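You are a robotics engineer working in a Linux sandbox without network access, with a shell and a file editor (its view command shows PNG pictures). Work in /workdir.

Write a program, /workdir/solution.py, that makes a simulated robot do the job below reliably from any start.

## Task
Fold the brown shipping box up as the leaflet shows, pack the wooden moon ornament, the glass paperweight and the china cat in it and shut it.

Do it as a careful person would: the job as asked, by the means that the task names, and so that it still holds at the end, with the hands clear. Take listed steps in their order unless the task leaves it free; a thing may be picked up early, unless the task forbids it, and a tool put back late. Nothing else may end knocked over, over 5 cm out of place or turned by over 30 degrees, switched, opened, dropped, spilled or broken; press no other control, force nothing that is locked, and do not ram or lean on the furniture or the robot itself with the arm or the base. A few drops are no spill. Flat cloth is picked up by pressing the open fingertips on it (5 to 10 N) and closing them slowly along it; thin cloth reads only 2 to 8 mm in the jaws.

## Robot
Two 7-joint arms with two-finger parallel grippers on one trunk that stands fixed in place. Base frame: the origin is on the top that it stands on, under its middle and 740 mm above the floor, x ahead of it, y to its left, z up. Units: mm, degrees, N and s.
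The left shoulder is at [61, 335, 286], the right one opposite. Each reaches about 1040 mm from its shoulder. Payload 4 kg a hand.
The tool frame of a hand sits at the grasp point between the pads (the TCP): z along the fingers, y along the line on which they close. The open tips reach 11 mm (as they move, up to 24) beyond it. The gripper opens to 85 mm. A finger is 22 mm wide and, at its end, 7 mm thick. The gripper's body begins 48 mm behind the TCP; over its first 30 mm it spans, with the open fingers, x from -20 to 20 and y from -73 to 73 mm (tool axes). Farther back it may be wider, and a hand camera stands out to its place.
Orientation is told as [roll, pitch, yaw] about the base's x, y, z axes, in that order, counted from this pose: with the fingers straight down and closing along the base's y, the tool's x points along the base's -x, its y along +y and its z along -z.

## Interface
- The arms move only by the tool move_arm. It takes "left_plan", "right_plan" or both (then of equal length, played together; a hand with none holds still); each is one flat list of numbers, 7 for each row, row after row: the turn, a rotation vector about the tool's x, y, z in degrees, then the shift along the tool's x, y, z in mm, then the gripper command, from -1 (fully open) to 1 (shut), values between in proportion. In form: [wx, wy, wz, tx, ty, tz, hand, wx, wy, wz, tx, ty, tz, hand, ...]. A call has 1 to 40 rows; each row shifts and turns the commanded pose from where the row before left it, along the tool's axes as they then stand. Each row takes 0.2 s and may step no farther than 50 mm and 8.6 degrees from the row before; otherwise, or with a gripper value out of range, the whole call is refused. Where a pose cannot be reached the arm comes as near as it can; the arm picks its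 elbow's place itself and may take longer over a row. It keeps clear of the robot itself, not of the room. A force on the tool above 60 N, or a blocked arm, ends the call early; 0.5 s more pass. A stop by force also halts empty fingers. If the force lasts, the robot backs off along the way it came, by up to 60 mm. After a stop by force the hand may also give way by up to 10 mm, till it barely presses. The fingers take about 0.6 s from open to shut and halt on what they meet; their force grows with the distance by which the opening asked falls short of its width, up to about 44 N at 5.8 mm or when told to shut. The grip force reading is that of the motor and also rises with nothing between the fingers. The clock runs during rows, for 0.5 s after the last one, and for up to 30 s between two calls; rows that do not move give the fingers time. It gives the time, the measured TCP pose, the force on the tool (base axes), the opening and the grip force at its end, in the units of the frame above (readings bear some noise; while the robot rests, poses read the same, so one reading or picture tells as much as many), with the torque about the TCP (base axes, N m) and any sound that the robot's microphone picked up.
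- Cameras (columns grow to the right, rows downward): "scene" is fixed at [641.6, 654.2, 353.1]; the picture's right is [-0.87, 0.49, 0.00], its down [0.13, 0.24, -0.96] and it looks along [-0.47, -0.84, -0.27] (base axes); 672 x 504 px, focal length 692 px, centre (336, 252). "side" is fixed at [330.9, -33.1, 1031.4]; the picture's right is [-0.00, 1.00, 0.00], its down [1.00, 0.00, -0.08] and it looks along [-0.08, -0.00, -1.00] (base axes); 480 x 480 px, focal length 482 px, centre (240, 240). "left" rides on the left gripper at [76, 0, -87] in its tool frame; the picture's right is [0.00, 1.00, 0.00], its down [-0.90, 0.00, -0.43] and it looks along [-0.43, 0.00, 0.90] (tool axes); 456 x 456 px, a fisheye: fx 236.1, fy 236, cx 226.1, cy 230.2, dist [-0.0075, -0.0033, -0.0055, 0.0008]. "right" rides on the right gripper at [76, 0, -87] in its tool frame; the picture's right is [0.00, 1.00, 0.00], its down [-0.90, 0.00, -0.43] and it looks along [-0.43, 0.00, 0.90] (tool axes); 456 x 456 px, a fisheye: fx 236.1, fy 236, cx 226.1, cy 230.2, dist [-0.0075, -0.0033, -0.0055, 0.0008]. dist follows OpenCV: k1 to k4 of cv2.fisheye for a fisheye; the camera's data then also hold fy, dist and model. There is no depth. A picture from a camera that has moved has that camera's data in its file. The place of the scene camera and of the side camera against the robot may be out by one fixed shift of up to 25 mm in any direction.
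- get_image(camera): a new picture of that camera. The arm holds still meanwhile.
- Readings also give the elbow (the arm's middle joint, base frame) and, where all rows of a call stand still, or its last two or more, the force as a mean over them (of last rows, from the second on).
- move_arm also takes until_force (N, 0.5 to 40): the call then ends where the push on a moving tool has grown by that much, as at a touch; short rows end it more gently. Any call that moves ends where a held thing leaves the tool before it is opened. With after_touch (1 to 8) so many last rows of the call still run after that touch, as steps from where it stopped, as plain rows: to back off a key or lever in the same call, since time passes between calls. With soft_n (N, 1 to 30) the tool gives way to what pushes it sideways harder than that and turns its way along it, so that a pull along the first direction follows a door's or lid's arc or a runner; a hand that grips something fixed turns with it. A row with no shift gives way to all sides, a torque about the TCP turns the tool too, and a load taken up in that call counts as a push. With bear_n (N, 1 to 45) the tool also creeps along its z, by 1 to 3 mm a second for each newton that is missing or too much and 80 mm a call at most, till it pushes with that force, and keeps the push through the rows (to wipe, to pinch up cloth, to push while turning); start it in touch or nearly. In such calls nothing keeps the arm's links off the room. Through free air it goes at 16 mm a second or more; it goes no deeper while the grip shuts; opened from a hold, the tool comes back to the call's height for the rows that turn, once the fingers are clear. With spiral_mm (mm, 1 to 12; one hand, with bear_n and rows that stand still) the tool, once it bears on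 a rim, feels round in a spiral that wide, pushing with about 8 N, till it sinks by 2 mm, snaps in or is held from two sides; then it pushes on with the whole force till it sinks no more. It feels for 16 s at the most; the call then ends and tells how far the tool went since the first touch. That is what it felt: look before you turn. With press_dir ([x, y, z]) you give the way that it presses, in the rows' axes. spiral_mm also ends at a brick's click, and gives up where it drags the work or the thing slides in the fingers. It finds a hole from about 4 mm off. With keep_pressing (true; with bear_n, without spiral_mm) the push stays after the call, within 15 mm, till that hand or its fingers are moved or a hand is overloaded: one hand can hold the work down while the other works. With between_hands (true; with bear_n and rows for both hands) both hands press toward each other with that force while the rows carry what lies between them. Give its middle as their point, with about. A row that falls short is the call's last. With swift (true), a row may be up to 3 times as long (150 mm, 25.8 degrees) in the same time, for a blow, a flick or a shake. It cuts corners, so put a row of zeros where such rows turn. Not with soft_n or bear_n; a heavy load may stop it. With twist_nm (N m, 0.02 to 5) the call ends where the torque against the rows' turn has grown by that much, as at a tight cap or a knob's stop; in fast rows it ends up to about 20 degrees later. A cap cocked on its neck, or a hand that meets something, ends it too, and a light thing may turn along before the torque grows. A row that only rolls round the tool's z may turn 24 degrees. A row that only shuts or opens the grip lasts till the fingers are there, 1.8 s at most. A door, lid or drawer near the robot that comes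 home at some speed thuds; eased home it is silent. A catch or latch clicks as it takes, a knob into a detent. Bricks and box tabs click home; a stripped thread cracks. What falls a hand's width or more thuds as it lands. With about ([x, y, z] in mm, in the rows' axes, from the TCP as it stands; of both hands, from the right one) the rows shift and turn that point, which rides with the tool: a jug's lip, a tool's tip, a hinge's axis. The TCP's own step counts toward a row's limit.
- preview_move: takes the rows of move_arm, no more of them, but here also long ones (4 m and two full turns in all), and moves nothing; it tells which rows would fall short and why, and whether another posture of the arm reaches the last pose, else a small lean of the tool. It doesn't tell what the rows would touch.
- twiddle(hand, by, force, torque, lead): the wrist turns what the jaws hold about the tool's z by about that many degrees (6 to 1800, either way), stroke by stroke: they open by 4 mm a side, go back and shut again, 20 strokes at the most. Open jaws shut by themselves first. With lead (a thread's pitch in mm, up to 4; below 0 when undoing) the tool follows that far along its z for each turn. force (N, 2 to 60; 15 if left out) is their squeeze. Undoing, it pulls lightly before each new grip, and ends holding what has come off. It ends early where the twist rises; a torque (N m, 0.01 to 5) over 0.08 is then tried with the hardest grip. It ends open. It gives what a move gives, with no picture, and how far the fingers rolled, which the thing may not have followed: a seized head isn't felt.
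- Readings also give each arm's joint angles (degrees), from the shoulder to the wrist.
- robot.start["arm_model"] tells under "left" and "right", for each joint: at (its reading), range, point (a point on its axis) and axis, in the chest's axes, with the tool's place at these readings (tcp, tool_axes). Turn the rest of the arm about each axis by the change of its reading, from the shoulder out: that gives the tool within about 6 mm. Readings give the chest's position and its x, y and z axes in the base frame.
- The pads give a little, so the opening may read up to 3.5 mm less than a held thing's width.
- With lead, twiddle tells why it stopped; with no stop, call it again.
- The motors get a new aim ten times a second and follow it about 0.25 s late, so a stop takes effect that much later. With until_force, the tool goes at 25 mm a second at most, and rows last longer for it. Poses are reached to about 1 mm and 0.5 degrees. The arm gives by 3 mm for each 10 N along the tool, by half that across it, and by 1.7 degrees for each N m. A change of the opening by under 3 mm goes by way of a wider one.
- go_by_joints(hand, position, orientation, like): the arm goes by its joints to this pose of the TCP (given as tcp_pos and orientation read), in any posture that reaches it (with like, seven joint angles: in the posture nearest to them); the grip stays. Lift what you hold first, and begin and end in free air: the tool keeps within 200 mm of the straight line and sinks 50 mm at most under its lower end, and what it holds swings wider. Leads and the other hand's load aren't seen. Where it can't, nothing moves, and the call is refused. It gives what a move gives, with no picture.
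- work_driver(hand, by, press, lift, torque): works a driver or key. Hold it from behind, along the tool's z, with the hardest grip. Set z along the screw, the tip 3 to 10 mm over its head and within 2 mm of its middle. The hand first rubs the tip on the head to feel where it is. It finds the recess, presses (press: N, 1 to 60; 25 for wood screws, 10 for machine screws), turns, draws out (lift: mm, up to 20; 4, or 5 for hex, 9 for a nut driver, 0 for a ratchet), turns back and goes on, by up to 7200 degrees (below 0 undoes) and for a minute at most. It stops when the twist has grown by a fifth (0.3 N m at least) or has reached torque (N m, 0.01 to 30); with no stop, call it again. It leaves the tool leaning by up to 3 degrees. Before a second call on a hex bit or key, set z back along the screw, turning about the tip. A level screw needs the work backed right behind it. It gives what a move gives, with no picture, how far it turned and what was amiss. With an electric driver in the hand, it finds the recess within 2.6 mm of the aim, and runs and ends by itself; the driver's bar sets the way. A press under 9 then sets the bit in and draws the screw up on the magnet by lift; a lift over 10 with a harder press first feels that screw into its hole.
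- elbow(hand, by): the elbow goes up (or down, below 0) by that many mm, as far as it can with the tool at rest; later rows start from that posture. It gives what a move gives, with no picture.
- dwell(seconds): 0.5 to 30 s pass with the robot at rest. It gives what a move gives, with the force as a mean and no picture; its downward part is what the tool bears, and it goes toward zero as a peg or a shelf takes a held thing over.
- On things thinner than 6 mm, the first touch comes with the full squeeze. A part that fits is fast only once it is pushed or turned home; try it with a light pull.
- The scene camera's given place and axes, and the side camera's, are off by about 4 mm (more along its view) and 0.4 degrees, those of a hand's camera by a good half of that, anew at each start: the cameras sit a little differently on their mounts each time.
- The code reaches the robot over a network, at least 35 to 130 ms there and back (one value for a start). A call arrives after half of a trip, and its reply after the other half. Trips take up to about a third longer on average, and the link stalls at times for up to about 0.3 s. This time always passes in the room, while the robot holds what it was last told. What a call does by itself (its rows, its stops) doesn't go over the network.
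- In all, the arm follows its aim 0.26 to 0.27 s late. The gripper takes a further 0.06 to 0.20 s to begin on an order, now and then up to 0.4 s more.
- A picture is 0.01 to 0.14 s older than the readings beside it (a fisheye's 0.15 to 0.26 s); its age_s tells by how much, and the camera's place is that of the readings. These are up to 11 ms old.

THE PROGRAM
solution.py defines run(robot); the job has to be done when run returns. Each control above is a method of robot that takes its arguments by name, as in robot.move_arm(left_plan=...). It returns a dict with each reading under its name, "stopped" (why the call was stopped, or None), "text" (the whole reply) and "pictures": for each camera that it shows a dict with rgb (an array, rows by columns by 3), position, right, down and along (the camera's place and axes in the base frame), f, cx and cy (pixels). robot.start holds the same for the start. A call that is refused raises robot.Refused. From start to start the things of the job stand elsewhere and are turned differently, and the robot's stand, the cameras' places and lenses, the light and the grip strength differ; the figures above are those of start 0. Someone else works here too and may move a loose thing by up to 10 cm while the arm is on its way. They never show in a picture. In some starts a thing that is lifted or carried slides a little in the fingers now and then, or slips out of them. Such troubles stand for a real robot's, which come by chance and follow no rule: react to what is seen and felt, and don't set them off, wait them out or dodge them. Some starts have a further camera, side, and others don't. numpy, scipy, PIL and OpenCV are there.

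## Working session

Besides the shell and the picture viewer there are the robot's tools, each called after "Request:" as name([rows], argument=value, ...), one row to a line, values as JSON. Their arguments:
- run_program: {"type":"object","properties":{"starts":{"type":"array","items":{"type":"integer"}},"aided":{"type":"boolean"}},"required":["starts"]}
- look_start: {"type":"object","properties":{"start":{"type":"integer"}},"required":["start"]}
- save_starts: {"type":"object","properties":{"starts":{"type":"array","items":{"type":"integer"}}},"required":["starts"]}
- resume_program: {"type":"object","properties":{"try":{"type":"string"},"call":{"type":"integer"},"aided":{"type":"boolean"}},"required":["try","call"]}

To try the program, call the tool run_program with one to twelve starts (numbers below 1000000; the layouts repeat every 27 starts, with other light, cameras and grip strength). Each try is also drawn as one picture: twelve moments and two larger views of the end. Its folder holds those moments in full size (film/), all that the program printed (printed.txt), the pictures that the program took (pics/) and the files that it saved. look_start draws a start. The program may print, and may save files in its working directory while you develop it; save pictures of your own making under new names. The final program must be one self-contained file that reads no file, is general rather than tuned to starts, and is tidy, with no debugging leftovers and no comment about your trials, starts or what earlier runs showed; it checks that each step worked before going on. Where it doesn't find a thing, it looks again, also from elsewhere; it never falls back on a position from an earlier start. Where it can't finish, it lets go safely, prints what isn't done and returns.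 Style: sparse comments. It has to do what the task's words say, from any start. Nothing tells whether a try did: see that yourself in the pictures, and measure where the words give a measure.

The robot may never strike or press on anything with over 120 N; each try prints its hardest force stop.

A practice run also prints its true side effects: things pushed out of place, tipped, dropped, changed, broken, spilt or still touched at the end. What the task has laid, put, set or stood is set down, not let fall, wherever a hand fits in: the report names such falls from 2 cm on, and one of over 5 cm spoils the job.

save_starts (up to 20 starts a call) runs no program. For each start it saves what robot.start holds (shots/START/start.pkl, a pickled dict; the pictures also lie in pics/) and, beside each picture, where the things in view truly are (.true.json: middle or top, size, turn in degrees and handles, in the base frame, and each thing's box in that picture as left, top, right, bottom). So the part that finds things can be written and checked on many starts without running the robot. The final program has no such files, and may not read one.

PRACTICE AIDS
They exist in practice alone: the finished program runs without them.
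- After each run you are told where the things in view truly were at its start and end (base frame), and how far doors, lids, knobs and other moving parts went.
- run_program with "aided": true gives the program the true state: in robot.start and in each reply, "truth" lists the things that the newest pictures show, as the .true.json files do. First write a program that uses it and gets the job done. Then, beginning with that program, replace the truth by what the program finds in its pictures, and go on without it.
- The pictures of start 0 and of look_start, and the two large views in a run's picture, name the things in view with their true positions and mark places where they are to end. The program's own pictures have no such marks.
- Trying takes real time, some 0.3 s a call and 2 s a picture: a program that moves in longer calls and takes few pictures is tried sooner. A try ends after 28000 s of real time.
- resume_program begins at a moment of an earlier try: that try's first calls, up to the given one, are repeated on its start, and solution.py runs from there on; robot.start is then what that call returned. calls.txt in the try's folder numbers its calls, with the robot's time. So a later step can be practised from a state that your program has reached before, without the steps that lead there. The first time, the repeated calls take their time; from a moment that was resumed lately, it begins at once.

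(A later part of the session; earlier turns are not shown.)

Request:
run_program(starts=[240,241])

```text
start 240: the program ran to its end; ended at 1099 s after 844 calls; force stops 0; side effects: none; picture: runs/086_start240/film.png
truly, at the start (base frame, mm): brown shipping box middle [100.0, -160.0, 2.0], turned -176.0 degrees; wooden moon ornament middle [130.0, -553.0, 14.0], turned 105.0 degrees; brown shipping box inside top [101.0, -161.0, 3.0], turned -176.0 degrees; glass paperweight middle [8.0, -581.0, 16.0], turned 54.0 degrees; china cat middle [292.0, -527.0, 14.0], turned -135.0 degrees; leaflet middle [410.0, -208.0, 133.0], turned -90.0 degrees; brown shipping box left lid wing middle [226.0, -347.0, 2.0], turned to 0.0 degrees (shut 90.0, open 0.0); brown shipping box lid flap middle [121.0, -442.0, 2.0], turned to 0.0 degrees (shut 90.0, open 0.0); brown shipping box left back ear middle [229.0, -249.0, 2.0], turned to 0.0 degrees (shut 90.0, open 0.0); brown shipping box lid middle [115.0, -352.0, 2.0], turned to 0.0 degrees (shut 90.0, open 0.0); brown shipping box left side middle [222.0, -151.0, 2.0], turned to 0.0 degrees (shut 90.0, open 0.0); brown shipping box left front ear middle [214.0, -49.0, 2.0], turned to -0.0 degrees (shut 90.0, open 0.0)
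truly, at the end (base frame, mm): brown shipping box middle [237.0, 109.0, 2.0], turned 26.0 degrees; wooden moon ornament middle [196.0, 68.0, 17.0], turned -153.0 degrees; brown shipping box inside top [236.0, 111.0, 3.0], turned 26.0 degrees; glass paperweight middle [292.0, 117.0, 19.0], turned -76.0 degrees; china cat middle [221.0, 135.0, 17.0], turned 21.0 degrees; leaflet middle [410.0, -208.0, 133.0], turned -90.0 degrees; brown shipping box right lid wing middle [321.0, 154.0, 26.0], turned to 87.6 degrees (shut 90.0, open 0.0); brown shipping box lid middle [235.0, 113.0, 43.0], turned to 92.4 degrees (shut 90.0, open 0.0); brown shipping box right side middle [326.0, 153.0, 24.0], turned to 89.6 degrees (shut 90.0, open 0.0); brown shipping box right back ear middle [271.0, 207.0, 24.0], turned to 89.9 degrees (shut 90.0, open 0.0); brown shipping box wall top middle [270.0, 43.0, 47.0], turned to 87.0 degrees (shut 90.0, open 0.0); brown shipping box right front ear middle [333.0, 75.0, 24.0], turned to 89.6 degrees (shut 90.0, open 0.0); brown shipping box back wall middle [203.0, 178.0, 24.0], turned to 90.4 degrees (shut 90.0, open 0.0); brown shipping box inner wall middle [268.0, 47.0, 25.0], turned to 92.0 degrees (shut 90.0, open 0.0); brown shipping box lid flap middle [265.0, 53.0, 22.0], turned to 98.2 degrees (shut 90.0, open 0.0); brown shipping box front wall middle [271.0, 40.0, 24.0], turned to 89.4 degrees (shut 90.0, open 0.0)
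truly, parts that move: brown shipping box left lid wing turns from 90 (shut) to 0 (open) degrees: 0 at the start, 0 to 108.1 on the way, 87.6 at the end; brown shipping box lid flap turns from 90 (shut) to 0 (open) degrees: 0 at the start, 0 to 171.2 on the way, 98.2 at the end; brown shipping box left back ear turns from 90 (shut) to 0 (open) degrees: 0 at the start, -54.9 to 159.2 on the way, 90.9 at the end; brown shipping box lid turns from 90 (shut) to 0 (open) degrees: 0 at the start, -0.7 to 92.4 on the way, 92.4 at the end; brown shipping box left side turns from 90 (shut) to 0 (open) degrees: 0 at the start, 0 to 153.5 on the way, 89.9 at the end; brown shipping box left front ear turns from 90 (shut) to 0 (open) degrees: -0 at the start, -55 to 153.5 on the way, 89.6 at the end; brown shipping box back wall turns from 90 (shut) to 0 (open) degrees: -0 at the start, -0.3 to 90.6 on the way, 90.4 at the end; brown shipping box front wall turns from 90 (shut) to 0 (open) degrees: -0 at the start, -0.1 to 90.7 on the way, 89.4 at the end
While packing the china cat: it slipped in the fingers.
The box is folded, packed and shut.

start 241: the program ran to its end; ended at 1106 s after 792 calls; force stops 2, the hardest at 60 N; side effects: none; picture: runs/086_start241/film.png
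truly, at the start (base frame, mm): brown shipping box middle [128.0, 129.0, 2.0], turned 0.0 degrees; wooden moon ornament middle [246.0, 615.0, 14.0], turned 34.0 degrees; brown shipping box inside top [128.0, 131.0, 3.0], turned 0.0 degrees; glass paperweight middle [239.0, 493.0, 16.0], turned -73.0 degrees; china cat middle [148.0, 581.0, 14.0], turned -85.0 degrees; model tree middle [135.0, 770.0, 22.0], turned 90.0 degrees; small dome middle [215.0, 845.0, 26.0], turned 90.0 degrees; large dome middle [135.0, 845.0, 30.0], turned 90.0 degrees; wide tower middle [55.0, 770.0, 47.0], turned 90.0 degrees; small dome middle [215.0, 920.0, 26.0], turned 90.0 degrees; large dome middle [135.0, 920.0, 30.0], turned 90.0 degrees; short tower middle [55.0, 845.0, 28.0], turned 90.0 degrees; tall tower middle [-25.0, 845.0, 39.0], turned 90.0 degrees; brown shipping box right front ear middle [250.0, 28.0, 2.0], turned to -0.0 degrees (shut 90.0, open 0.0); brown shipping box right side middle [250.0, 130.0, 2.0], turned to 0.0 degrees (shut 90.0, open 0.0); brown shipping box right back ear middle [249.0, 228.0, 2.0], turned to 0.0 degrees (shut 90.0, open 0.0)
truly, at the end (base frame, mm): brown shipping box middle [242.0, 88.0, 2.0], turned -172.0 degrees; wooden moon ornament middle [296.0, 110.0, 17.0], turned -82.0 degrees; brown shipping box inside top [243.0, 86.0, 3.0], turned -172.0 degrees; glass paperweight middle [184.0, 96.0, 19.0], turned -69.0 degrees; china cat middle [245.0, 60.0, 17.0], turned 172.0 degrees; brown shipping box wall top middle [232.0, 160.0, 47.0], turned to 90.5 degrees (shut 90.0, open 0.0); brown shipping box left front ear middle [302.0, 170.0, 24.0], turned to 89.6 degrees (shut 90.0, open 0.0); brown shipping box lid middle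 [243.0, 83.0, 43.0], turned to 92.3 degrees (shut 90.0, open 0.0); brown shipping box left lid wing middle [337.0, 98.0, 26.0], turned to 87.6 degrees (shut 90.0, open 0.0); brown shipping box left side middle [340.0, 102.0, 24.0], turned to 89.9 degrees (shut 90.0, open 0.0); brown shipping box inner wall middle [233.0, 157.0, 24.0], turned to 88.6 degrees (shut 90.0, open 0.0); brown shipping box front wall middle [232.0, 164.0, 24.0], turned to 89.3 degrees (shut 90.0, open 0.0); brown shipping box lid flap middle [234.0, 150.0, 22.0], turned to 98.4 degrees (shut 90.0, open 0.0); brown shipping box left back ear middle [326.0, 25.0, 24.0], turned to 89.9 degrees (shut 90.0, open 0.0); brown shipping box right front ear middle [162.0, 150.0, 24.0], turned to 89.6 degrees (shut 90.0, open 0.0); brown shipping box back wall middle [253.0, 12.0, 24.0], turned to 90.5 degrees (shut 90.0, open 0.0)
truly, parts that move: brown shipping box right front ear turns from 90 (shut) to 0 (open) degrees: -0 at the start, -62.3 to 148.9 on the way, 89.6 at the end; brown shipping box right side turns from 90 (shut) to 0 (open) degrees: 0 at the start, 0 to 155.5 on the way, 89.8 at the end; brown shipping box right back ear turns from 90 (shut) to 0 (open) degrees: 0 at the start, -62.3 to 153.2 on the way, 89.9 at the end; brown shipping box right lid wing turns from 90 (shut) to 0 (open) degrees: 0 at the start, 0 to 92.7 on the way, 87.6 at the end; brown shipping box lid flap turns from 90 (shut) to 0 (open) degrees: 0 at the start, -0.1 to 172 on the way, 98.4 at the end; brown shipping box lid turns from 90 (shut) to 0 (open) degrees: 0 at the start, -0.8 to 92.3 on the way, 92.3 at the end; brown shipping box inner wall turns from 90 (shut) to 0 (open) degrees: 0 at the start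, -0.1 to 109 on the way, 88.6 at the end; brown shipping box wall top turns from 90 (shut) to 0 (open) degrees: -0 at the start, -0.2 to 97.8 on the way, 90.5 at the end
While folding the right side up: stopped in row 2 (right hand): the force on the tool passed its limit at 60 N (the readings are from after the stop); the commanded pose is now the measured one.
While folding the right side up: stopped in row 6 (right hand): the force on the tool passed its limit at 60 N (the readings are from after the stop); the commanded pose is now the measured one.
The box is folded, packed and shut.
```

```bash
cd /workdir; ls -la runs/085_start213 runs/085_start223 runs/086_start240 | head -50; cat runs/085_start213/printed.txt 2>/dev/null | tail; tail -3 runs/085_start213/calls.txt
```

```text
runs/085_start213:
total 152
drwxr-xr-x   4 agent agent   4096 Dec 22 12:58 .
drwxr-xr-x 200 agent agent   4096 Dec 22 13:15 ..
drwxr-xr-x   2 agent agent  24576 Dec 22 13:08 .link
drwxr-xr-x   2 agent agent   4096 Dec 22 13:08 pics
-rw-r--r--   1 agent agent      0 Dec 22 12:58 printed.txt
-rw-r--r--   1 agent agent 113055 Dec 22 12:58 solution.py

runs/085_start223:
total 148
drwxr-xr-x   4 agent agent   4096 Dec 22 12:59 .
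drwxr-xr-x 200 agent agent   4096 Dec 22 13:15 ..
drwxr-xr-x   2 agent agent  20480 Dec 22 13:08 .link
drwxr-xr-x   2 agent agent   4096 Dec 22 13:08 pics
-rw-r--r--   1 agent agent      0 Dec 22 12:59 printed.txt
-rw-r--r--   1 agent agent 113055 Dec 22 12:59 solution.py

runs/086_start240:
total 1260
drwxr-xr-x   4 agent agent    4096 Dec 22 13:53 .
drwxr-xr-x 200 agent agent    4096 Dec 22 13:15 ..
-rw-r--r--   1 agent agent   18651 Jan  1  1970 calls.txt
drwxr-xr-x   2 agent agent    4096 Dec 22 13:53 film
-rw-r--r--   1 agent agent 1123772 Jan  1  1970 film.png
drwxr-xr-x   2 agent agent   12288 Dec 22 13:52 pics
-rw-r--r--   1 agent agent      92 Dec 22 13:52 printed.txt
-rw-r--r--   1 agent agent  113055 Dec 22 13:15 solution.pytail: cannot open 'runs/085_start213/calls.txt' for reading: No such file or directory
```

View /workdir/runs/086_start240/film.png

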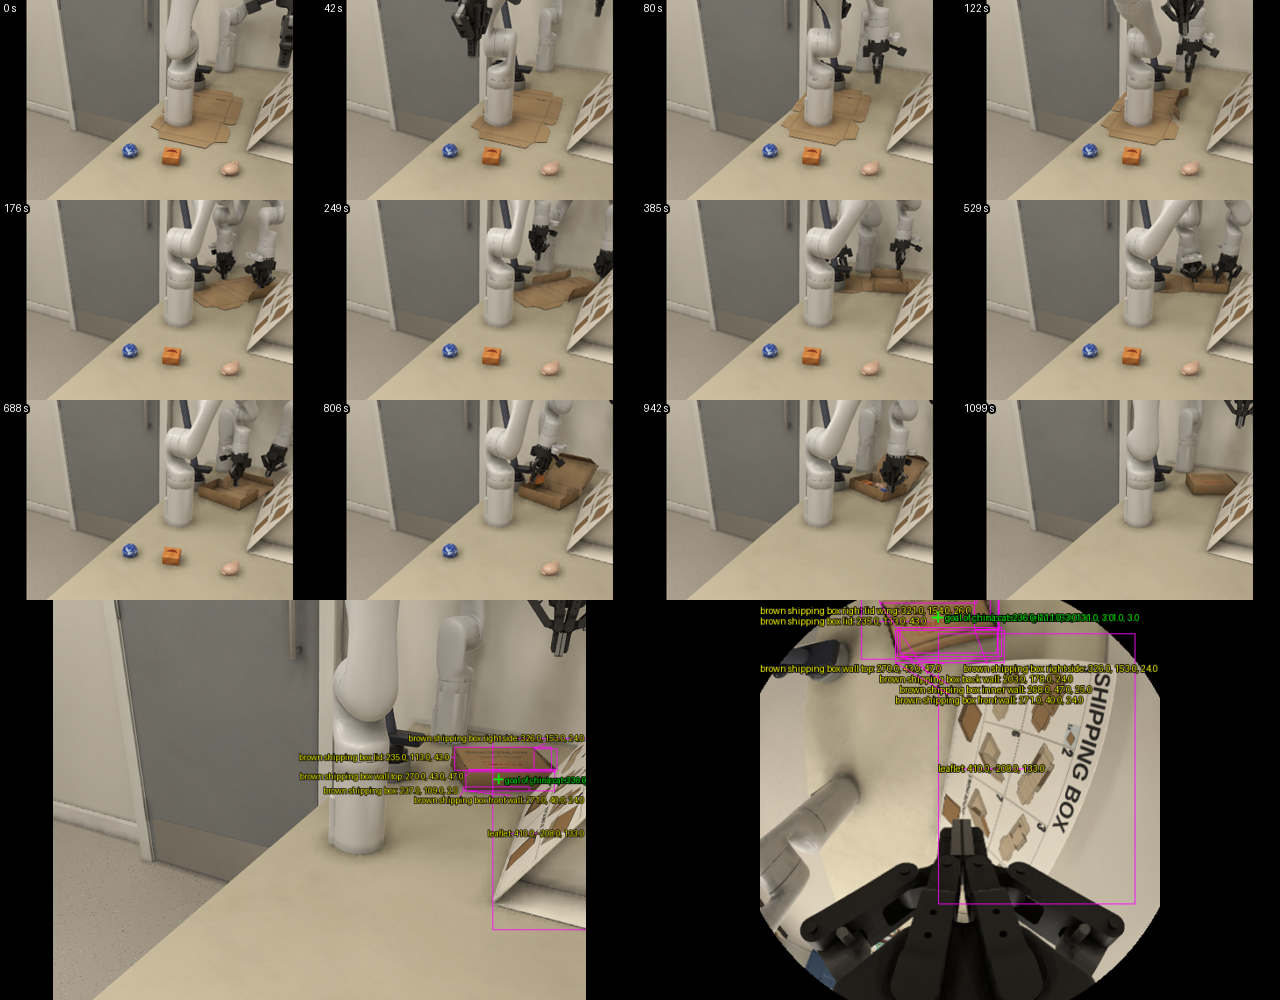

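Request:
run_program(starts=[242,243,244,245,246,247,248,249,250,251])

```text
start 242: the program ran to its end; ended at 922 s after 631 calls; force stops 0; side effects: none; picture: runs/087_start242/film.png
truly, at the start (base frame, mm): brown shipping box middle [218.0, -179.0, 2.0], turned 0.0 degrees; wooden moon ornament middle [84.0, 199.0, 14.0], turned -10.0 degrees; brown shipping box inside top [218.0, -177.0, 3.0], turned 0.0 degrees; glass paperweight middle [167.0, 220.0, 16.0], turned -113.0 degrees; china cat middle [250.0, 280.0, 14.0], turned 10.0 degrees; brown shipping box right back ear middle [338.0, -79.0, 2.0], turned to 0.0 degrees (shut 90.0, open 0.0); brown shipping box right side middle [339.0, -178.0, 2.0], turned to 0.0 degrees (shut 90.0, open 0.0); brown shipping box right lid wing middle [328.0, 18.0, 2.0], turned to 0.0 degrees (shut 90.0, open 0.0); brown shipping box right front ear middle [340.0, -279.0, 2.0], turned to -0.0 degrees (shut 90.0, open 0.0); brown shipping box back wall middle [217.0, -79.0, 2.0], turned to -0.0 degrees (shut 90.0, open 0.0); brown shipping box lid middle [216.0, 15.0, 2.0], turned to 0.0 degrees (shut 90.0, open 0.0); brown shipping box lid flap middle [215.0, 104.0, 2.0], turned to 0.0 degrees (shut 90.0, open 0.0); brown shipping box front wall middle [219.0, -278.0, 2.0], turned to -0.0 degrees (shut 90.0, open 0.0); brown shipping box wall top middle [219.0, -304.0, 2.0], turned to -0.0 degrees (shut 90.0, open 0.0); brown shipping box inner wall middle [219.0, -329.0, 2.0], turned to 0.0 degrees (shut 90.0, open 0.0)
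truly, at the end (base frame, mm): brown shipping box middle [244.0, -8.0, 2.0], turned 168.0 degrees; wooden moon ornament middle [302.0, -4.0, 17.0], turned 167.0 degrees; brown shipping box inside top [244.0, -9.0, 3.0], turned 168.0 degrees; glass paperweight middle [191.0, 23.0, 19.0], turned -149.0 degrees; china cat middle [237.0, -39.0, 17.0], turned -27.0 degrees; brown shipping box wall top middle [260.0, 64.0, 47.0], turned to 87.5 degrees (shut 90.0, open 0.0); brown shipping box left back ear middle [301.0, -95.0, 24.0], turned to 90.0 degrees (shut 90.0, open 0.0); brown shipping box left front ear middle [329.0, 49.0, 24.0], turned to 89.6 degrees (shut 90.0, open 0.0); brown shipping box front wall middle [260.0, 67.0, 24.0], turned to 89.3 degrees (shut 90.0, open 0.0); brown shipping box inner wall middle [259.0, 60.0, 25.0], turned to 91.6 degrees (shut 90.0, open 0.0); brown shipping box left lid wing middle [337.0, -30.0, 26.0], turned to 87.6 degrees (shut 90.0, open 0.0); brown shipping box back wall middle [228.0, -82.0, 24.0], turned to 90.5 degrees (shut 90.0, open 0.0); brown shipping box lid flap middle [257.0, 53.0, 22.0], turned to 101.8 degrees (shut 90.0, open 0.0); brown shipping box left side middle [341.0, -29.0, 24.0], turned to 89.4 degrees (shut 90.0, open 0.0); brown shipping box lid middle [243.0, -12.0, 43.0], turned to 92.1 degrees (shut 90.0, open 0.0); brown shipping box right front ear middle [191.0, 79.0, 24.0], turned to 89.6 degrees (shut 90.0, open 0.0)
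truly, parts that move: brown shipping box right back ear turns from 90 (shut) to 0 (open) degrees: 0 at the start, -46.7 to 151.4 on the way, 90 at the end; brown shipping box right side turns from 90 (shut) to 0 (open) degrees: 0 at the start, 0 to 151.2 on the way, 89.4 at the end; brown shipping box right lid wing turns from 90 (shut) to 0 (open) degrees: 0 at the start, 0 to 105.4 on the way, 87.6 at the end; brown shipping box right front ear turns from 90 (shut) to 0 (open) degrees: -0 at the start, -46.8 to 150.1 on the way, 89.6 at the end; brown shipping box back wall turns from 90 (shut) to 0 (open) degrees: -0 at the start, -0.7 to 90.6 on the way, 90.5 at the end; brown shipping box lid turns from 90 (shut) to 0 (open) degrees: 0 at the start, -0.9 to 92.1 on the way, 92.1 at the end; brown shipping box lid flap turns from 90 (shut) to 0 (open) degrees: 0 at the start, 0 to 172 on the way, 101.8 at the end; brown shipping box front wall turns from 90 (shut) to 0 (open) degrees: -0 at the start, -0.3 to 90.7 on the way, 89.3 at the end
The box is folded, packed and shut.

start 243: the program ran to its end; ended at 868 s after 628 calls; force stops 0; side effects: none; picture: runs/087_start243/film.png
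truly, at the start (base frame, mm): brown shipping box middle [255.0, -298.0, 2.0], turned 2.0 degrees; wooden moon ornament middle [191.0, 262.0, 14.0], turned -39.0 degrees; brown shipping box inside top [255.0, -297.0, 3.0], turned 2.0 degrees; glass paperweight middle [228.0, 86.0, 16.0], turned -36.0 degrees; china cat middle [321.0, 112.0, 14.0], turned 91.0 degrees; brown shipping box right side middle [377.0, -295.0, 2.0], turned to 0.0 degrees (shut 90.0, open 0.0); brown shipping box right front ear middle [380.0, -397.0, 2.0], turned to -0.0 degrees (shut 90.0, open 0.0); brown shipping box right back ear middle [374.0, -196.0, 2.0], turned to 0.0 degrees (shut 90.0, open 0.0); brown shipping box lid flap middle [247.0, -16.0, 2.0], turned to 0.0 degrees (shut 90.0, open 0.0); model tree middle [235.0, 370.0, 22.0], turned 90.0 degrees; brown shipping box right lid wing middle [361.0, -99.0, 2.0], turned to 0.0 degrees (shut 90.0, open 0.0); brown shipping box front wall middle [258.0, -398.0, 2.0], turned to -0.0 degrees (shut 90.0, open 0.0); small dome middle [315.0, 445.0, 26.0], turned 90.0 degrees; brown shipping box wall top middle [259.0, -424.0, 2.0], turned to -0.0 degrees (shut 90.0, open 0.0); brown shipping box back wall middle [252.0, -199.0, 2.0], turned to -0.0 degrees (shut 90.0, open 0.0); brown shipping box inner wall middle [260.0, -449.0, 2.0], turned to 0.0 degrees (shut 90.0, open 0.0)
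truly, at the end (base frame, mm): brown shipping box middle [301.0, -248.0, 2.0], turned -6.0 degrees; wooden moon ornament middle [248.0, -260.0, 17.0], turned -7.0 degrees; brown shipping box inside top [301.0, -246.0, 3.0], turned -6.0 degrees; glass paperweight middle [356.0, -270.0, 19.0], turned -56.0 degrees; china cat middle [306.0, -219.0, 17.0], turned -7.0 degrees; brown shipping box lid middle [302.0, -243.0, 44.0], turned to 91.4 degrees (shut 90.0, open 0.0); brown shipping box back wall middle [310.0, -172.0, 24.0], turned to 90.6 degrees (shut 90.0, open 0.0); brown shipping box right back ear middle [382.0, -183.0, 24.0], turned to 90.1 degrees (shut 90.0, open 0.0); brown shipping box left back ear middle [235.0, -169.0, 24.0], turned to 96.4 degrees (shut 90.0, open 0.0); brown shipping box right lid wing middle [396.0, -256.0, 27.0], turned to 87.6 degrees (shut 90.0, open 0.0); brown shipping box wall top middle [293.0, -321.0, 47.0], turned to 90.7 degrees (shut 90.0, open 0.0); brown shipping box right side middle [400.0, -259.0, 24.0], turned to 89.8 degrees (shut 90.0, open 0.0); brown shipping box left lid wing middle [207.0, -235.0, 27.0], turned to 87.6 degrees (shut 90.0, open 0.0); brown shipping box left side middle [202.0, -236.0, 24.0], turned to 89.5 degrees (shut 90.0, open 0.0); brown shipping box lid flap middle [294.0, -311.0, 24.0], turned to 96.1 degrees (shut 90.0, open 0.0); brown shipping box inner wall middle [293.0, -317.0, 24.0], turned to 88.4 degrees (shut 90.0, open 0.0)
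truly, parts that move: brown shipping box right side turns from 90 (shut) to 0 (open) degrees: 0 at the start, 0 to 154.5 on the way, 89.8 at the end; brown shipping box right front ear turns from 90 (shut) to 0 (open) degrees: -0 at the start, -58.1 to 151.7 on the way, 89.6 at the end; brown shipping box right back ear turns from 90 (shut) to 0 (open) degrees: 0 at the start, -58.1 to 152.8 on the way, 90.1 at the end; brown shipping box lid flap turns from 90 (shut) to 0 (open) degrees: 0 at the start, 0 to 170.4 on the way, 96.1 at the end; brown shipping box right lid wing turns from 90 (shut) to 0 (open) degrees: 0 at the start, 0 to 106.6 on the way, 87.6 at the end; brown shipping box front wall turns from 90 (shut) to 0 (open) degrees: -0 at the start, -0 to 90.8 on the way, 89.3 at the end; brown shipping box wall top turns from 90 (shut) to 0 (open) degrees: -0 at the start, -0 to 97.2 on the way, 90.7 at the end; brown shipping box back wall turns from 90 (shut) to 0 (open) degrees: -0 at the start, -0.3 to 90.6 on the way, 90.6 at the end
The box is folded, packed and shut.

start 244: the program ran to its end; ended at 885 s after 634 calls; force stops 0; side effects: none; picture: runs/087_start244/film.png
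truly, at the start (base frame, mm): brown shipping box middle [178.0, -163.0, 2.0], turned 7.0 degrees; wooden moon ornament middle [281.0, 380.0, 14.0], turned 143.0 degrees; brown shipping box inside top [178.0, -161.0, 3.0], turned 7.0 degrees; glass paperweight middle [90.0, 206.0, 16.0], turned 151.0 degrees; china cat middle [184.0, 238.0, 14.0], turned -65.0 degrees; brown shipping box right back ear middle [286.0, -50.0, 2.0], turned to 0.0 degrees (shut 90.0, open 0.0); brown shipping box right lid wing middle [265.0, 45.0, 2.0], turned to 0.0 degrees (shut 90.0, open 0.0); brown shipping box right side middle [299.0, -148.0, 2.0], turned to 0.0 degrees (shut 90.0, open 0.0); brown shipping box back wall middle [166.0, -65.0, 2.0], turned to -0.0 degrees (shut 90.0, open 0.0); brown shipping box lid middle [154.0, 29.0, 2.0], turned to 0.0 degrees (shut 90.0, open 0.0); brown shipping box right front ear middle [312.0, -249.0, 2.0], turned to -0.0 degrees (shut 90.0, open 0.0); brown shipping box lid flap middle [143.0, 117.0, 2.0], turned to 0.0 degrees (shut 90.0, open 0.0); small dome middle [265.0, 595.0, 26.0], turned 90.0 degrees; brown shipping box front wall middle [191.0, -262.0, 2.0], turned to -0.0 degrees (shut 90.0, open 0.0); brown shipping box wall top middle [194.0, -287.0, 2.0], turned to -0.0 degrees (shut 90.0, open 0.0); small dome middle [265.0, 670.0, 26.0], turned 90.0 degrees
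truly, at the end (base frame, mm): brown shipping box middle [260.0, -12.0, 2.0], turned 173.0 degrees; wooden moon ornament middle [317.0, -1.0, 17.0], turned -7.0 degrees; brown shipping box inside top [260.0, -14.0, 3.0], turned 173.0 degrees; glass paperweight middle [214.0, 3.0, 19.0], turned 162.0 degrees; china cat middle [256.0, -44.0, 17.0], turned -14.0 degrees; brown shipping box wall top middle [269.0, 61.0, 46.0], turned to 92.3 degrees (shut 90.0, open 0.0); brown shipping box left back ear middle [325.0, -93.0, 24.0], turned to 90.0 degrees (shut 90.0, open 0.0); brown shipping box back wall middle [251.0, -88.0, 24.0], turned to 90.5 degrees (shut 90.0, open 0.0); brown shipping box left front ear middle [339.0, 53.0, 24.0], turned to 89.6 degrees (shut 90.0, open 0.0); brown shipping box front wall middle [269.0, 64.0, 24.0], turned to 89.4 degrees (shut 90.0, open 0.0); brown shipping box lid middle [260.0, -17.0, 43.0], turned to 92.3 degrees (shut 90.0, open 0.0); brown shipping box inner wall middle [268.0, 57.0, 24.0], turned to 86.8 degrees (shut 90.0, open 0.0); brown shipping box lid flap middle [267.0, 50.0, 22.0], turned to 100.2 degrees (shut 90.0, open 0.0); brown shipping box left lid wing middle [354.0, -26.0, 26.0], turned to 87.6 degrees (shut 90.0, open 0.0); brown shipping box left side middle [358.0, -24.0, 24.0], turned to 89.8 degrees (shut 90.0, open 0.0); brown shipping box right front ear middle [199.0, 69.0, 24.0], turned to 89.6 degrees (shut 90.0, open 0.0)
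truly, parts that move: brown shipping box right back ear turns from 90 (shut) to 0 (open) degrees: 0 at the start, -57.9 to 158.3 on the way, 90.4 at the end; brown shipping box right lid wing turns from 90 (shut) to 0 (open) degrees: 0 at the start, 0 to 108.6 on the way, 87.6 at the end; brown shipping box right side turns from 90 (shut) to 0 (open) degrees: 0 at the start, 0 to 154.5 on the way, 89.9 at the end; brown shipping box back wall turns from 90 (shut) to 0 (open) degrees: -0 at the start, -0.2 to 90.5 on the way, 90.5 at the end; brown shipping box lid turns from 90 (shut) to 0 (open) degrees: 0 at the start, -0.7 to 92.3 on the way, 92.3 at the end; brown shipping box right front ear turns from 90 (shut) to 0 (open) degrees: -0 at the start, -57.9 to 151.8 on the way, 89.6 at the end; brown shipping box lid flap turns from 90 (shut) to 0 (open) degrees: 0 at the start, 0 to 169.6 on the way, 100.2 at the end; brown shipping box front wall turns from 90 (shut) to 0 (open) degrees: -0 at the start, -0 to 90.7 on the way, 89.4 at the end
The box is folded, packed and shut.

start 245: the program ran to its end; ended at 1180 s after 884 calls; force stops 0; side effects: none; picture: runs/087_start245/film.png
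truly, at the start (base frame, mm): brown shipping box middle [85.0, 160.0, 2.0], turned -9.0 degrees; wooden moon ornament middle [144.0, 540.0, 14.0], turned 73.0 degrees; brown shipping box inside top [85.0, 161.0, 3.0], turned -9.0 degrees; glass paperweight middle [3.0, 535.0, 16.0], turned -38.0 degrees; china cat middle [76.0, 652.0, 14.0], turned -77.0 degrees; brown shipping box right front ear middle [189.0, 40.0, 2.0], turned to -0.0 degrees (shut 90.0, open 0.0); brown shipping box right side middle [205.0, 141.0, 2.0], turned to 0.0 degrees (shut 90.0, open 0.0); brown shipping box right lid wing middle [226.0, 336.0, 2.0], turned to 0.0 degrees (shut 90.0, open 0.0); brown shipping box right back ear middle [221.0, 238.0, 2.0], turned to 0.0 degrees (shut 90.0, open 0.0); brown shipping box lid flap middle [130.0, 439.0, 2.0], turned to 0.0 degrees (shut 90.0, open 0.0); brown shipping box front wall middle [70.0, 62.0, 2.0], turned to -0.0 degrees (shut 90.0, open 0.0); brown shipping box wall top middle [66.0, 36.0, 2.0], turned to -0.0 degrees (shut 90.0, open 0.0); brown shipping box inner wall middle [62.0, 11.0, 2.0], turned to 0.0 degrees (shut 90.0, open 0.0); brown shipping box lid middle [115.0, 351.0, 2.0], turned to 0.0 degrees (shut 90.0, open 0.0)
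truly, at the end (base frame, mm): brown shipping box middle [-51.0, -195.0, 2.0], turned 9.0 degrees; wooden moon ornament middle [-103.0, -220.0, 17.0], turned 8.0 degrees; brown shipping box inside top [-51.0, -193.0, 3.0], turned 9.0 degrees; china cat middle [-57.0, -164.0, 17.0], turned -2.0 degrees; brown shipping box right side middle [47.0, -179.0, 24.0], turned to 89.6 degrees (shut 90.0, open 0.0); brown shipping box right lid wing middle [43.0, -176.0, 26.0], turned to 87.6 degrees (shut 90.0, open 0.0)
truly, parts that move: brown shipping box right front ear turns from 90 (shut) to 0 (open) degrees: -0 at the start, -51.2 to 157.4 on the way, 89.6 at the end; brown shipping box right side turns from 90 (shut) to 0 (open) degrees: 0 at the start, 0 to 152.4 on the way, 89.6 at the end; brown shipping box right lid wing turns from 90 (shut) to 0 (open) degrees: 0 at the start, 0 to 104.5 on the way, 87.6 at the end; brown shipping box right back ear turns from 90 (shut) to 0 (open) degrees: 0 at the start, -51.2 to 151.1 on the way, 89.6 at the end; brown shipping box lid flap turns from 90 (shut) to 0 (open) degrees: 0 at the start, 0 to 172 on the way, 97.2 at the end; brown shipping box front wall turns from 90 (shut) to 0 (open) degrees: -0 at the start, -0.3 to 90.7 on the way, 89.4 at the end; brown shipping box wall top turns from 90 (shut) to 0 (open) degrees: -0 at the start, -0.3 to 97.6 on the way, 86.5 at the end; brown shipping box inner wall turns from 90 (shut) to 0 (open) degrees: 0 at the start, 0 to 108.9 on the way, 92.6 at the end
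The box is folded, packed and shut.

start 246: the program ran to its end; ended at 1155 s after 785 calls; force stops 1, the hardest at 60 N; side effects: none; picture: runs/087_start246/film.png
truly, at the start (base frame, mm): brown shipping box middle [109.0, 180.0, 2.0], turned -179.0 degrees; wooden moon ornament middle [28.0, -228.0, 14.0], turned -98.0 degrees; brown shipping box inside top [109.0, 178.0, 3.0], turned -179.0 degrees; glass paperweight middle [127.0, -206.0, 16.0], turned -61.0 degrees; china cat middle [162.0, -316.0, 14.0], turned 48.0 degrees; leaflet middle [432.0, 49.0, 133.0], turned -78.0 degrees; wide tower middle [195.0, -520.0, 47.0], turned -90.0 degrees; leaflet middle [474.0, -660.0, 133.0], turned -90.0 degrees; tall tower middle [275.0, -595.0, 39.0], turned -90.0 degrees; short tower middle [195.0, -595.0, 28.0], turned -90.0 degrees; model tree middle [115.0, -520.0, 22.0], turned -90.0 degrees; brown shipping box left lid wing middle [223.0, -15.0, 2.0], turned to 0.0 degrees (shut 90.0, open 0.0)
truly, at the end (base frame, mm): brown shipping box middle [220.0, -117.0, 2.0], turned 127.0 degrees; wooden moon ornament middle [266.0, -150.0, 17.0], turned 128.0 degrees; brown shipping box inside top [219.0, -118.0, 3.0], turned 127.0 degrees; glass paperweight middle [202.0, -65.0, 19.0], turned 40.0 degrees; china cat middle [198.0, -135.0, 17.0], turned -63.0 degrees; leaflet middle [432.0, 49.0, 133.0], turned -78.0 degrees; brown shipping box wall top middle [279.0, -73.0, 46.0], turned to 91.4 degrees (shut 90.0, open 0.0); brown shipping box left lid wing middle [276.0, -194.0, 27.0], turned to 87.6 degrees (shut 90.0, open 0.0); brown shipping box left front ear middle [321.0, -129.0, 24.0], turned to 89.6 degrees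 (shut 90.0, open 0.0); brown shipping box lid middle [216.0, -120.0, 44.0], turned to 91.3 degrees (shut 90.0, open 0.0); brown shipping box left side middle [280.0, -196.0, 24.0], turned to 89.6 degrees (shut 90.0, open 0.0); brown shipping box lid flap middle [271.0, -79.0, 24.0], turned to 97.3 degrees (shut 90.0, open 0.0); brown shipping box inner wall middle [276.0, -75.0, 24.0], turned to 87.7 degrees (shut 90.0, open 0.0); brown shipping box front wall middle [281.0, -71.0, 24.0], turned to 89.4 degrees (shut 90.0, open 0.0); brown shipping box left back ear middle [206.0, -220.0, 24.0], turned to 89.9 degrees (shut 90.0, open 0.0); brown shipping box back wall middle [159.0, -163.0, 24.0], turned to 90.5 degrees (shut 90.0, open 0.0)
truly, parts that move: brown shipping box left lid wing turns from 90 (shut) to 0 (open) degrees: 0 at the start, 0 to 105.6 on the way, 87.6 at the end; brown shipping box left back ear turns from 90 (shut) to 0 (open) degrees: 0 at the start, -45.6 to 162.5 on the way, 89.9 at the end; brown shipping box left side turns from 90 (shut) to 0 (open) degrees: 0 at the start, 0 to 150.9 on the way, 89.6 at the end; brown shipping box left front ear turns from 90 (shut) to 0 (open) degrees: -0 at the start, -45.7 to 154.9 on the way, 89.6 at the end; brown shipping box front wall turns from 90 (shut) to 0 (open) degrees: -0 at the start, -0.1 to 90.7 on the way, 89.4 at the end; brown shipping box lid flap turns from 90 (shut) to 0 (open) degrees: 0 at the start, -0.1 to 172 on the way, 97.3 at the end; brown shipping box back wall turns from 90 (shut) to 0 (open) degrees: -0 at the start, -1.4 to 90.5 on the way, 90.5 at the end; brown shipping box lid turns from 90 (shut) to 0 (open) degrees: 0 at the start, -0.9 to 91.3 on the way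, 91.3 at the end
While folding the right side up: stopped in row 7 (right hand): the force on the tool passed its limit at 60 N (the readings are from after the stop); the commanded pose is now the measured one.
The box is folded, packed and shut.

start 247: the program ran to its end; ended at 858 s after 637 calls; force stops 0; side effects: none; picture: runs/087_start247/film.png
truly, at the start (base frame, mm): brown shipping box middle [154.0, 132.0, 2.0], turned -10.0 degrees; wooden moon ornament middle [91.0, 579.0, 14.0], turned 130.0 degrees; brown shipping box inside top [155.0, 133.0, 3.0], turned -10.0 degrees; glass paperweight middle [19.0, 476.0, 16.0], turned 49.0 degrees; china cat middle [206.0, 512.0, 14.0], turned -51.0 degrees; brown shipping box right side middle [274.0, 111.0, 2.0], turned to 0.0 degrees (shut 90.0, open 0.0); brown shipping box right front ear middle [257.0, 11.0, 2.0], turned to -0.0 degrees (shut 90.0, open 0.0); brown shipping box right back ear middle [290.0, 209.0, 2.0], turned to 0.0 degrees (shut 90.0, open 0.0); brown shipping box right lid wing middle [297.0, 307.0, 2.0], turned to 0.0 degrees (shut 90.0, open 0.0); brown shipping box lid flap middle [201.0, 411.0, 2.0], turned to 0.0 degrees (shut 90.0, open 0.0); brown shipping box front wall middle [138.0, 34.0, 2.0], turned to -0.0 degrees (shut 90.0, open 0.0); brown shipping box wall top middle [133.0, 8.0, 2.0], turned to -0.0 degrees (shut 90.0, open 0.0); brown shipping box inner wall middle [129.0, -17.0, 2.0], turned to 0.0 degrees (shut 90.0, open 0.0); brown shipping box back wall middle [171.0, 230.0, 2.0], turned to -0.0 degrees (shut 90.0, open 0.0); brown shipping box lid middle [186.0, 322.0, 2.0], turned to 0.0 degrees (shut 90.0, open 0.0)
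truly, at the end (base frame, mm): brown shipping box middle [161.0, -119.0, 2.0], turned -70.0 degrees; wooden moon ornament middle [91.0, 579.0, 14.0], turned 130.0 degrees; brown shipping box inside top [163.0, -118.0, 3.0], turned -70.0 degrees; glass paperweight middle [19.0, 476.0, 16.0], turned 49.0 degrees; china cat middle [206.0, 512.0, 14.0], turned -51.0 degrees; brown shipping box lid flap middle [354.0, -49.0, 137.0], turned to 96.4 degrees (shut 90.0, open 0.0); brown shipping box right lid wing middle [346.0, -165.0, 89.0], turned to 47.3 degrees (shut 90.0, open 0.0); brown shipping box lid middle [316.0, -63.0, 78.0], turned to 0.2 degrees (shut 90.0, open 0.0); brown shipping box left lid wing middle [274.0, 35.0, 89.0], turned to 48.5 degrees (shut 90.0, open 0.0); brown shipping box right back ear middle [256.0, -162.0, 24.0], turned to 87.1 degrees (shut 90.0, open 0.0); brown shipping box back wall middle [249.0, -87.0, 16.0], turned to 40.8 degrees (shut 90.0, open 0.0); brown shipping box right side middle [195.0, -212.0, 24.0], turned to 91.0 degrees (shut 90.0, open 0.0); brown shipping box left back ear middle [206.0, -24.0, 24.0], turned to 85.9 degrees (shut 90.0, open 0.0); brown shipping box wall top middle [92.0, -144.0, 47.0], turned to 86.8 degrees (shut 90.0, open 0.0); brown shipping box right front ear middle [116.0, -210.0, 24.0], turned to 89.6 degrees (shut 90.0, open 0.0); brown shipping box inner wall middle [96.0, -143.0, 25.0], turned to 92.3 degrees (shut 90.0, open 0.0)
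truly, parts that move: brown shipping box right side turns from 90 (shut) to 0 (open) degrees: 0 at the start, 0 to 155 on the way, 91 at the end; brown shipping box right front ear turns from 90 (shut) to 0 (open) degrees: -0 at the start, -60.2 to 158.8 on the way, 89.6 at the end; brown shipping box right back ear turns from 90 (shut) to 0 (open) degrees: 0 at the start, -60.2 to 151 on the way, 87.1 at the end; brown shipping box right lid wing turns from 90 (shut) to 0 (open) degrees: 0 at the start, 0 to 90.2 on the way, 47.3 at the end; brown shipping box lid flap turns from 90 (shut) to 0 (open) degrees: 0 at the start, 0 to 172 on the way, 96.4 at the end; brown shipping box front wall turns from 90 (shut) to 0 (open) degrees: -0 at the start, -0.1 to 90.8 on the way, 89.4 at the end; brown shipping box wall top turns from 90 (shut) to 0 (open) degrees: -0 at the start, -0.2 to 97.5 on the way, 86.8 at the end; brown shipping box inner wall turns from 90 (shut) to 0 (open) degrees: 0 at the start, 0 to 109.1 on the way, 92.3 at the end
Looking again, as no hand can get at it.
Looking again, as no hand can get at it.
Looking again, as no hand can get at it.
Looking again, as no hand can get at it.
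Looking again, as no hand can get at it.
Looking again, as no hand can get at it.
Looking again, as no hand can get at it.
Looking again, as no hand can get at it.
Stopped, as repeated tries failed. Not done: packing the wooden moon ornament, packing the glass paperweight, packing the china cat, creasing the lid, tucking the wings in, shutting the lid.

start 248: the program ran to its end; ended at 1081 s after 808 calls; force stops 0; side effects: none; picture: runs/087_start248/film.png
truly, at the start (base frame, mm): brown shipping box middle [116.0, -145.0, 2.0], turned -179.0 degrees; wooden moon ornament middle [244.0, -515.0, 14.0], turned -164.0 degrees; brown shipping box inside top [116.0, -147.0, 3.0], turned -179.0 degrees; glass paperweight middle [32.0, -686.0, 16.0], turned -61.0 degrees; china cat middle [43.0, -596.0, 14.0], turned -55.0 degrees; brown shipping box left front ear middle [236.0, -41.0, 2.0], turned to -0.0 degrees (shut 90.0, open 0.0); brown shipping box left side middle [238.0, -143.0, 2.0], turned to 0.0 degrees (shut 90.0, open 0.0); leaflet middle [461.0, -280.0, 133.0], turned -102.0 degrees; brown shipping box left back ear middle [239.0, -242.0, 2.0], turned to 0.0 degrees (shut 90.0, open 0.0); brown shipping box wall top middle [114.0, -20.0, 2.0], turned to -0.0 degrees (shut 90.0, open 0.0); brown shipping box front wall middle [115.0, -46.0, 2.0], turned to -0.0 degrees (shut 90.0, open 0.0); brown shipping box inner wall middle [114.0, 6.0, 2.0], turned to 0.0 degrees (shut 90.0, open 0.0); wide tower middle [195.0, -820.0, 47.0], turned -90.0 degrees; brown shipping box left lid wing middle [230.0, -339.0, 2.0], turned to 0.0 degrees (shut 90.0, open 0.0); tall tower middle [275.0, -895.0, 39.0], turned -90.0 degrees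; leaflet middle [474.0, -960.0, 133.0], turned -90.0 degrees
truly, at the end (base frame, mm): brown shipping box middle [336.0, 142.0, 2.0], turned 168.0 degrees; wooden moon ornament middle [394.0, 147.0, 17.0], turned -102.0 degrees; brown shipping box inside top [336.0, 140.0, 3.0], turned 168.0 degrees; glass paperweight middle [285.0, 172.0, 19.0], turned 15.0 degrees; china cat middle [327.0, 113.0, 17.0], turned -21.0 degrees; brown shipping box wall top middle [352.0, 213.0, 47.0], turned to 87.8 degrees (shut 90.0, open 0.0); brown shipping box lid middle [335.0, 137.0, 43.0], turned to 92.6 degrees (shut 90.0, open 0.0); leaflet middle [461.0, -280.0, 133.0], turned -102.0 degrees; brown shipping box inner wall middle [351.0, 210.0, 25.0], turned to 91.3 degrees (shut 90.0, open 0.0); brown shipping box front wall middle [353.0, 217.0, 24.0], turned to 89.3 degrees (shut 90.0, open 0.0); brown shipping box lid flap middle [350.0, 203.0, 22.0], turned to 98.4 degrees (shut 90.0, open 0.0); brown shipping box right front ear middle [283.0, 228.0, 24.0], turned to 89.6 degrees (shut 90.0, open 0.0); brown shipping box right lid wing middle [243.0, 159.0, 26.0], turned to 87.6 degrees (shut 90.0, open 0.0); brown shipping box right side middle [240.0, 162.0, 24.0], turned to 89.9 degrees (shut 90.0, open 0.0); brown shipping box left front ear middle [421.0, 198.0, 24.0], turned to 89.6 degrees (shut 90.0, open 0.0); brown shipping box back wall middle [320.0, 67.0, 24.0], turned to 90.2 degrees (shut 90.0, open 0.0)
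truly, parts that move: brown shipping box left front ear turns from 90 (shut) to 0 (open) degrees: -0 at the start, -55.2 to 153 on the way, 89.6 at the end; brown shipping box left side turns from 90 (shut) to 0 (open) degrees: 0 at the start, 0 to 153.5 on the way, 89.8 at the end; brown shipping box left back ear turns from 90 (shut) to 0 (open) degrees: 0 at the start, -55.1 to 158.7 on the way, 90.1 at the end; brown shipping box wall top turns from 90 (shut) to 0 (open) degrees: -0 at the start, -0.1 to 93.4 on the way, 87.8 at the end; brown shipping box front wall turns from 90 (shut) to 0 (open) degrees: -0 at the start, -0.1 to 90.7 on the way, 89.3 at the end; brown shipping box inner wall turns from 90 (shut) to 0 (open) degrees: 0 at the start, 0 to 110.1 on the way, 91.3 at the end; brown shipping box left lid wing turns from 90 (shut) to 0 (open) degrees: 0 at the start, 0 to 104.9 on the way, 87.6 at the end; brown shipping box lid turns from 90 (shut) to 0 (open) degrees: 0 at the start, -0.7 to 92.6 on the way, 92.6 at the end
The box is folded, packed and shut.

start 249: the program ran to its end; ended at 1128 s after 770 calls; force stops 0; side effects: none; picture: runs/087_start249/film.png
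truly, at the start (base frame, mm): brown shipping box middle [250.0, 250.0, 2.0], turned -177.0 degrees; wooden moon ornament middle [255.0, -220.0, 14.0], turned -137.0 degrees; brown shipping box inside top [251.0, 248.0, 3.0], turned -177.0 degrees; glass paperweight middle [101.0, -130.0, 16.0], turned -104.0 degrees; china cat middle [-6.0, -211.0, 14.0], turned 166.0 degrees; leaflet middle [503.0, 151.0, 133.0], turned -94.0 degrees; brown shipping box left side middle [372.0, 257.0, 2.0], turned to 0.0 degrees (shut 90.0, open 0.0); brown shipping box left front ear middle [366.0, 358.0, 2.0], turned to -0.0 degrees (shut 90.0, open 0.0); brown shipping box left back ear middle [377.0, 158.0, 2.0], turned to 0.0 degrees (shut 90.0, open 0.0); brown shipping box left lid wing middle [373.0, 60.0, 2.0], turned to 0.0 degrees (shut 90.0, open 0.0); brown shipping box lid flap middle [266.0, -32.0, 2.0], turned to 0.0 degrees (shut 90.0, open 0.0); brown shipping box front wall middle [245.0, 349.0, 2.0], turned to -0.0 degrees (shut 90.0, open 0.0); brown shipping box back wall middle [256.0, 151.0, 2.0], turned to -0.0 degrees (shut 90.0, open 0.0); brown shipping box wall top middle [244.0, 375.0, 2.0], turned to -0.0 degrees (shut 90.0, open 0.0); brown shipping box lid middle [261.0, 57.0, 2.0], turned to 0.0 degrees (shut 90.0, open 0.0); brown shipping box inner wall middle [242.0, 400.0, 2.0], turned to 0.0 degrees (shut 90.0, open 0.0)
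truly, at the end (base frame, mm): brown shipping box middle [290.0, 392.0, 2.0], turned -134.0 degrees; wooden moon ornament middle [314.0, 444.0, 17.0], turned 46.0 degrees; brown shipping box inside top [291.0, 390.0, 3.0], turned -134.0 degrees; glass paperweight middle [241.0, 367.0, 19.0], turned -136.0 degrees; china cat middle [310.0, 370.0, 17.0], turned -173.0 degrees; leaflet middle [503.0, 151.0, 133.0], turned -94.0 degrees; brown shipping box right back ear middle [292.0, 288.0, 24.0], turned to 89.7 degrees (shut 90.0, open 0.0); brown shipping box back wall middle [345.0, 339.0, 24.0], turned to 90.1 degrees (shut 90.0, open 0.0); brown shipping box right lid wing middle [226.0, 321.0, 27.0], turned to 87.6 degrees (shut 90.0, open 0.0); brown shipping box right side middle [221.0, 320.0, 24.0], turned to 89.9 degrees (shut 90.0, open 0.0); brown shipping box lid middle [293.0, 388.0, 44.0], turned to 92.1 degrees (shut 90.0, open 0.0); brown shipping box left back ear middle [393.0, 394.0, 24.0], turned to 89.7 degrees (shut 90.0, open 0.0); wide tower middle [195.0, -420.0, 47.0], turned -90.0 degrees; brown shipping box wall top middle [236.0, 442.0, 47.0], turned to 86.5 degrees (shut 90.0, open 0.0); brown shipping box right front ear middle [188.0, 391.0, 24.0], turned to 89.6 degrees (shut 90.0, open 0.0); brown shipping box lid flap middle [244.0, 435.0, 23.0], turned to 99.1 degrees (shut 90.0, open 0.0)
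truly, parts that move: brown shipping box left side turns from 90 (shut) to 0 (open) degrees: 0 at the start, 0 to 156.9 on the way, 89.7 at the end; brown shipping box left front ear turns from 90 (shut) to 0 (open) degrees: -0 at the start, -66.4 to 151.1 on the way, 89.6 at the end; brown shipping box left back ear turns from 90 (shut) to 0 (open) degrees: 0 at the start, -66.4 to 152.6 on the way, 89.7 at the end; brown shipping box left lid wing turns from 90 (shut) to 0 (open) degrees: 0 at the start, 0 to 107.3 on the way, 87.6 at the end; brown shipping box lid flap turns from 90 (shut) to 0 (open) degrees: 0 at the start, 0 to 171.9 on the way, 99.1 at the end; brown shipping box front wall turns from 90 (shut) to 0 (open) degrees: -0 at the start, -0 to 91.3 on the way, 89.4 at the end; brown shipping box back wall turns from 90 (shut) to 0 (open) degrees: -0 at the start, -0.4 to 90.6 on the way, 90.1 at the end; brown shipping box wall top turns from 90 (shut) to 0 (open) degrees: -0 at the start, -0.2 to 93.9 on the way, 86.5 at the end
The box is folded, packed and shut.

start 250: the program ran to its end; ended at 1486 s after 1087 calls; force stops 0; side effects: none; picture: runs/087_start250/film.png
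truly, at the start (base frame, mm): brown shipping box middle [95.0, -178.0, 2.0], turned -172.0 degrees; wooden moon ornament middle [90.0, -566.0, 14.0], turned 3.0 degrees; brown shipping box inside top [95.0, -179.0, 3.0], turned -172.0 degrees; glass paperweight middle [257.0, -647.0, 16.0], turned -28.0 degrees; china cat middle [47.0, -660.0, 14.0], turned -49.0 degrees; leaflet middle [400.0, -162.0, 133.0], turned -93.0 degrees; brown shipping box left front ear middle [201.0, -60.0, 2.0], turned to -0.0 degrees (shut 90.0, open 0.0); brown shipping box left side middle [215.0, -160.0, 2.0], turned to 0.0 degrees (shut 90.0, open 0.0); brown shipping box left back ear middle [229.0, -258.0, 2.0], turned to 0.0 degrees (shut 90.0, open 0.0); brown shipping box left lid wing middle [233.0, -356.0, 2.0], turned to 0.0 degrees (shut 90.0, open 0.0); brown shipping box front wall middle [81.0, -79.0, 2.0], turned to -0.0 degrees (shut 90.0, open 0.0); brown shipping box wall top middle [77.0, -54.0, 2.0], turned to -0.0 degrees (shut 90.0, open 0.0); brown shipping box inner wall middle [73.0, -29.0, 2.0], turned to 0.0 degrees (shut 90.0, open 0.0); brown shipping box lid flap middle [135.0, -458.0, 2.0], turned to 0.0 degrees (shut 90.0, open 0.0); brown shipping box back wall middle [109.0, -276.0, 2.0], turned to -0.0 degrees (shut 90.0, open 0.0); brown shipping box lid middle [122.0, -369.0, 2.0], turned to 0.0 degrees (shut 90.0, open 0.0)
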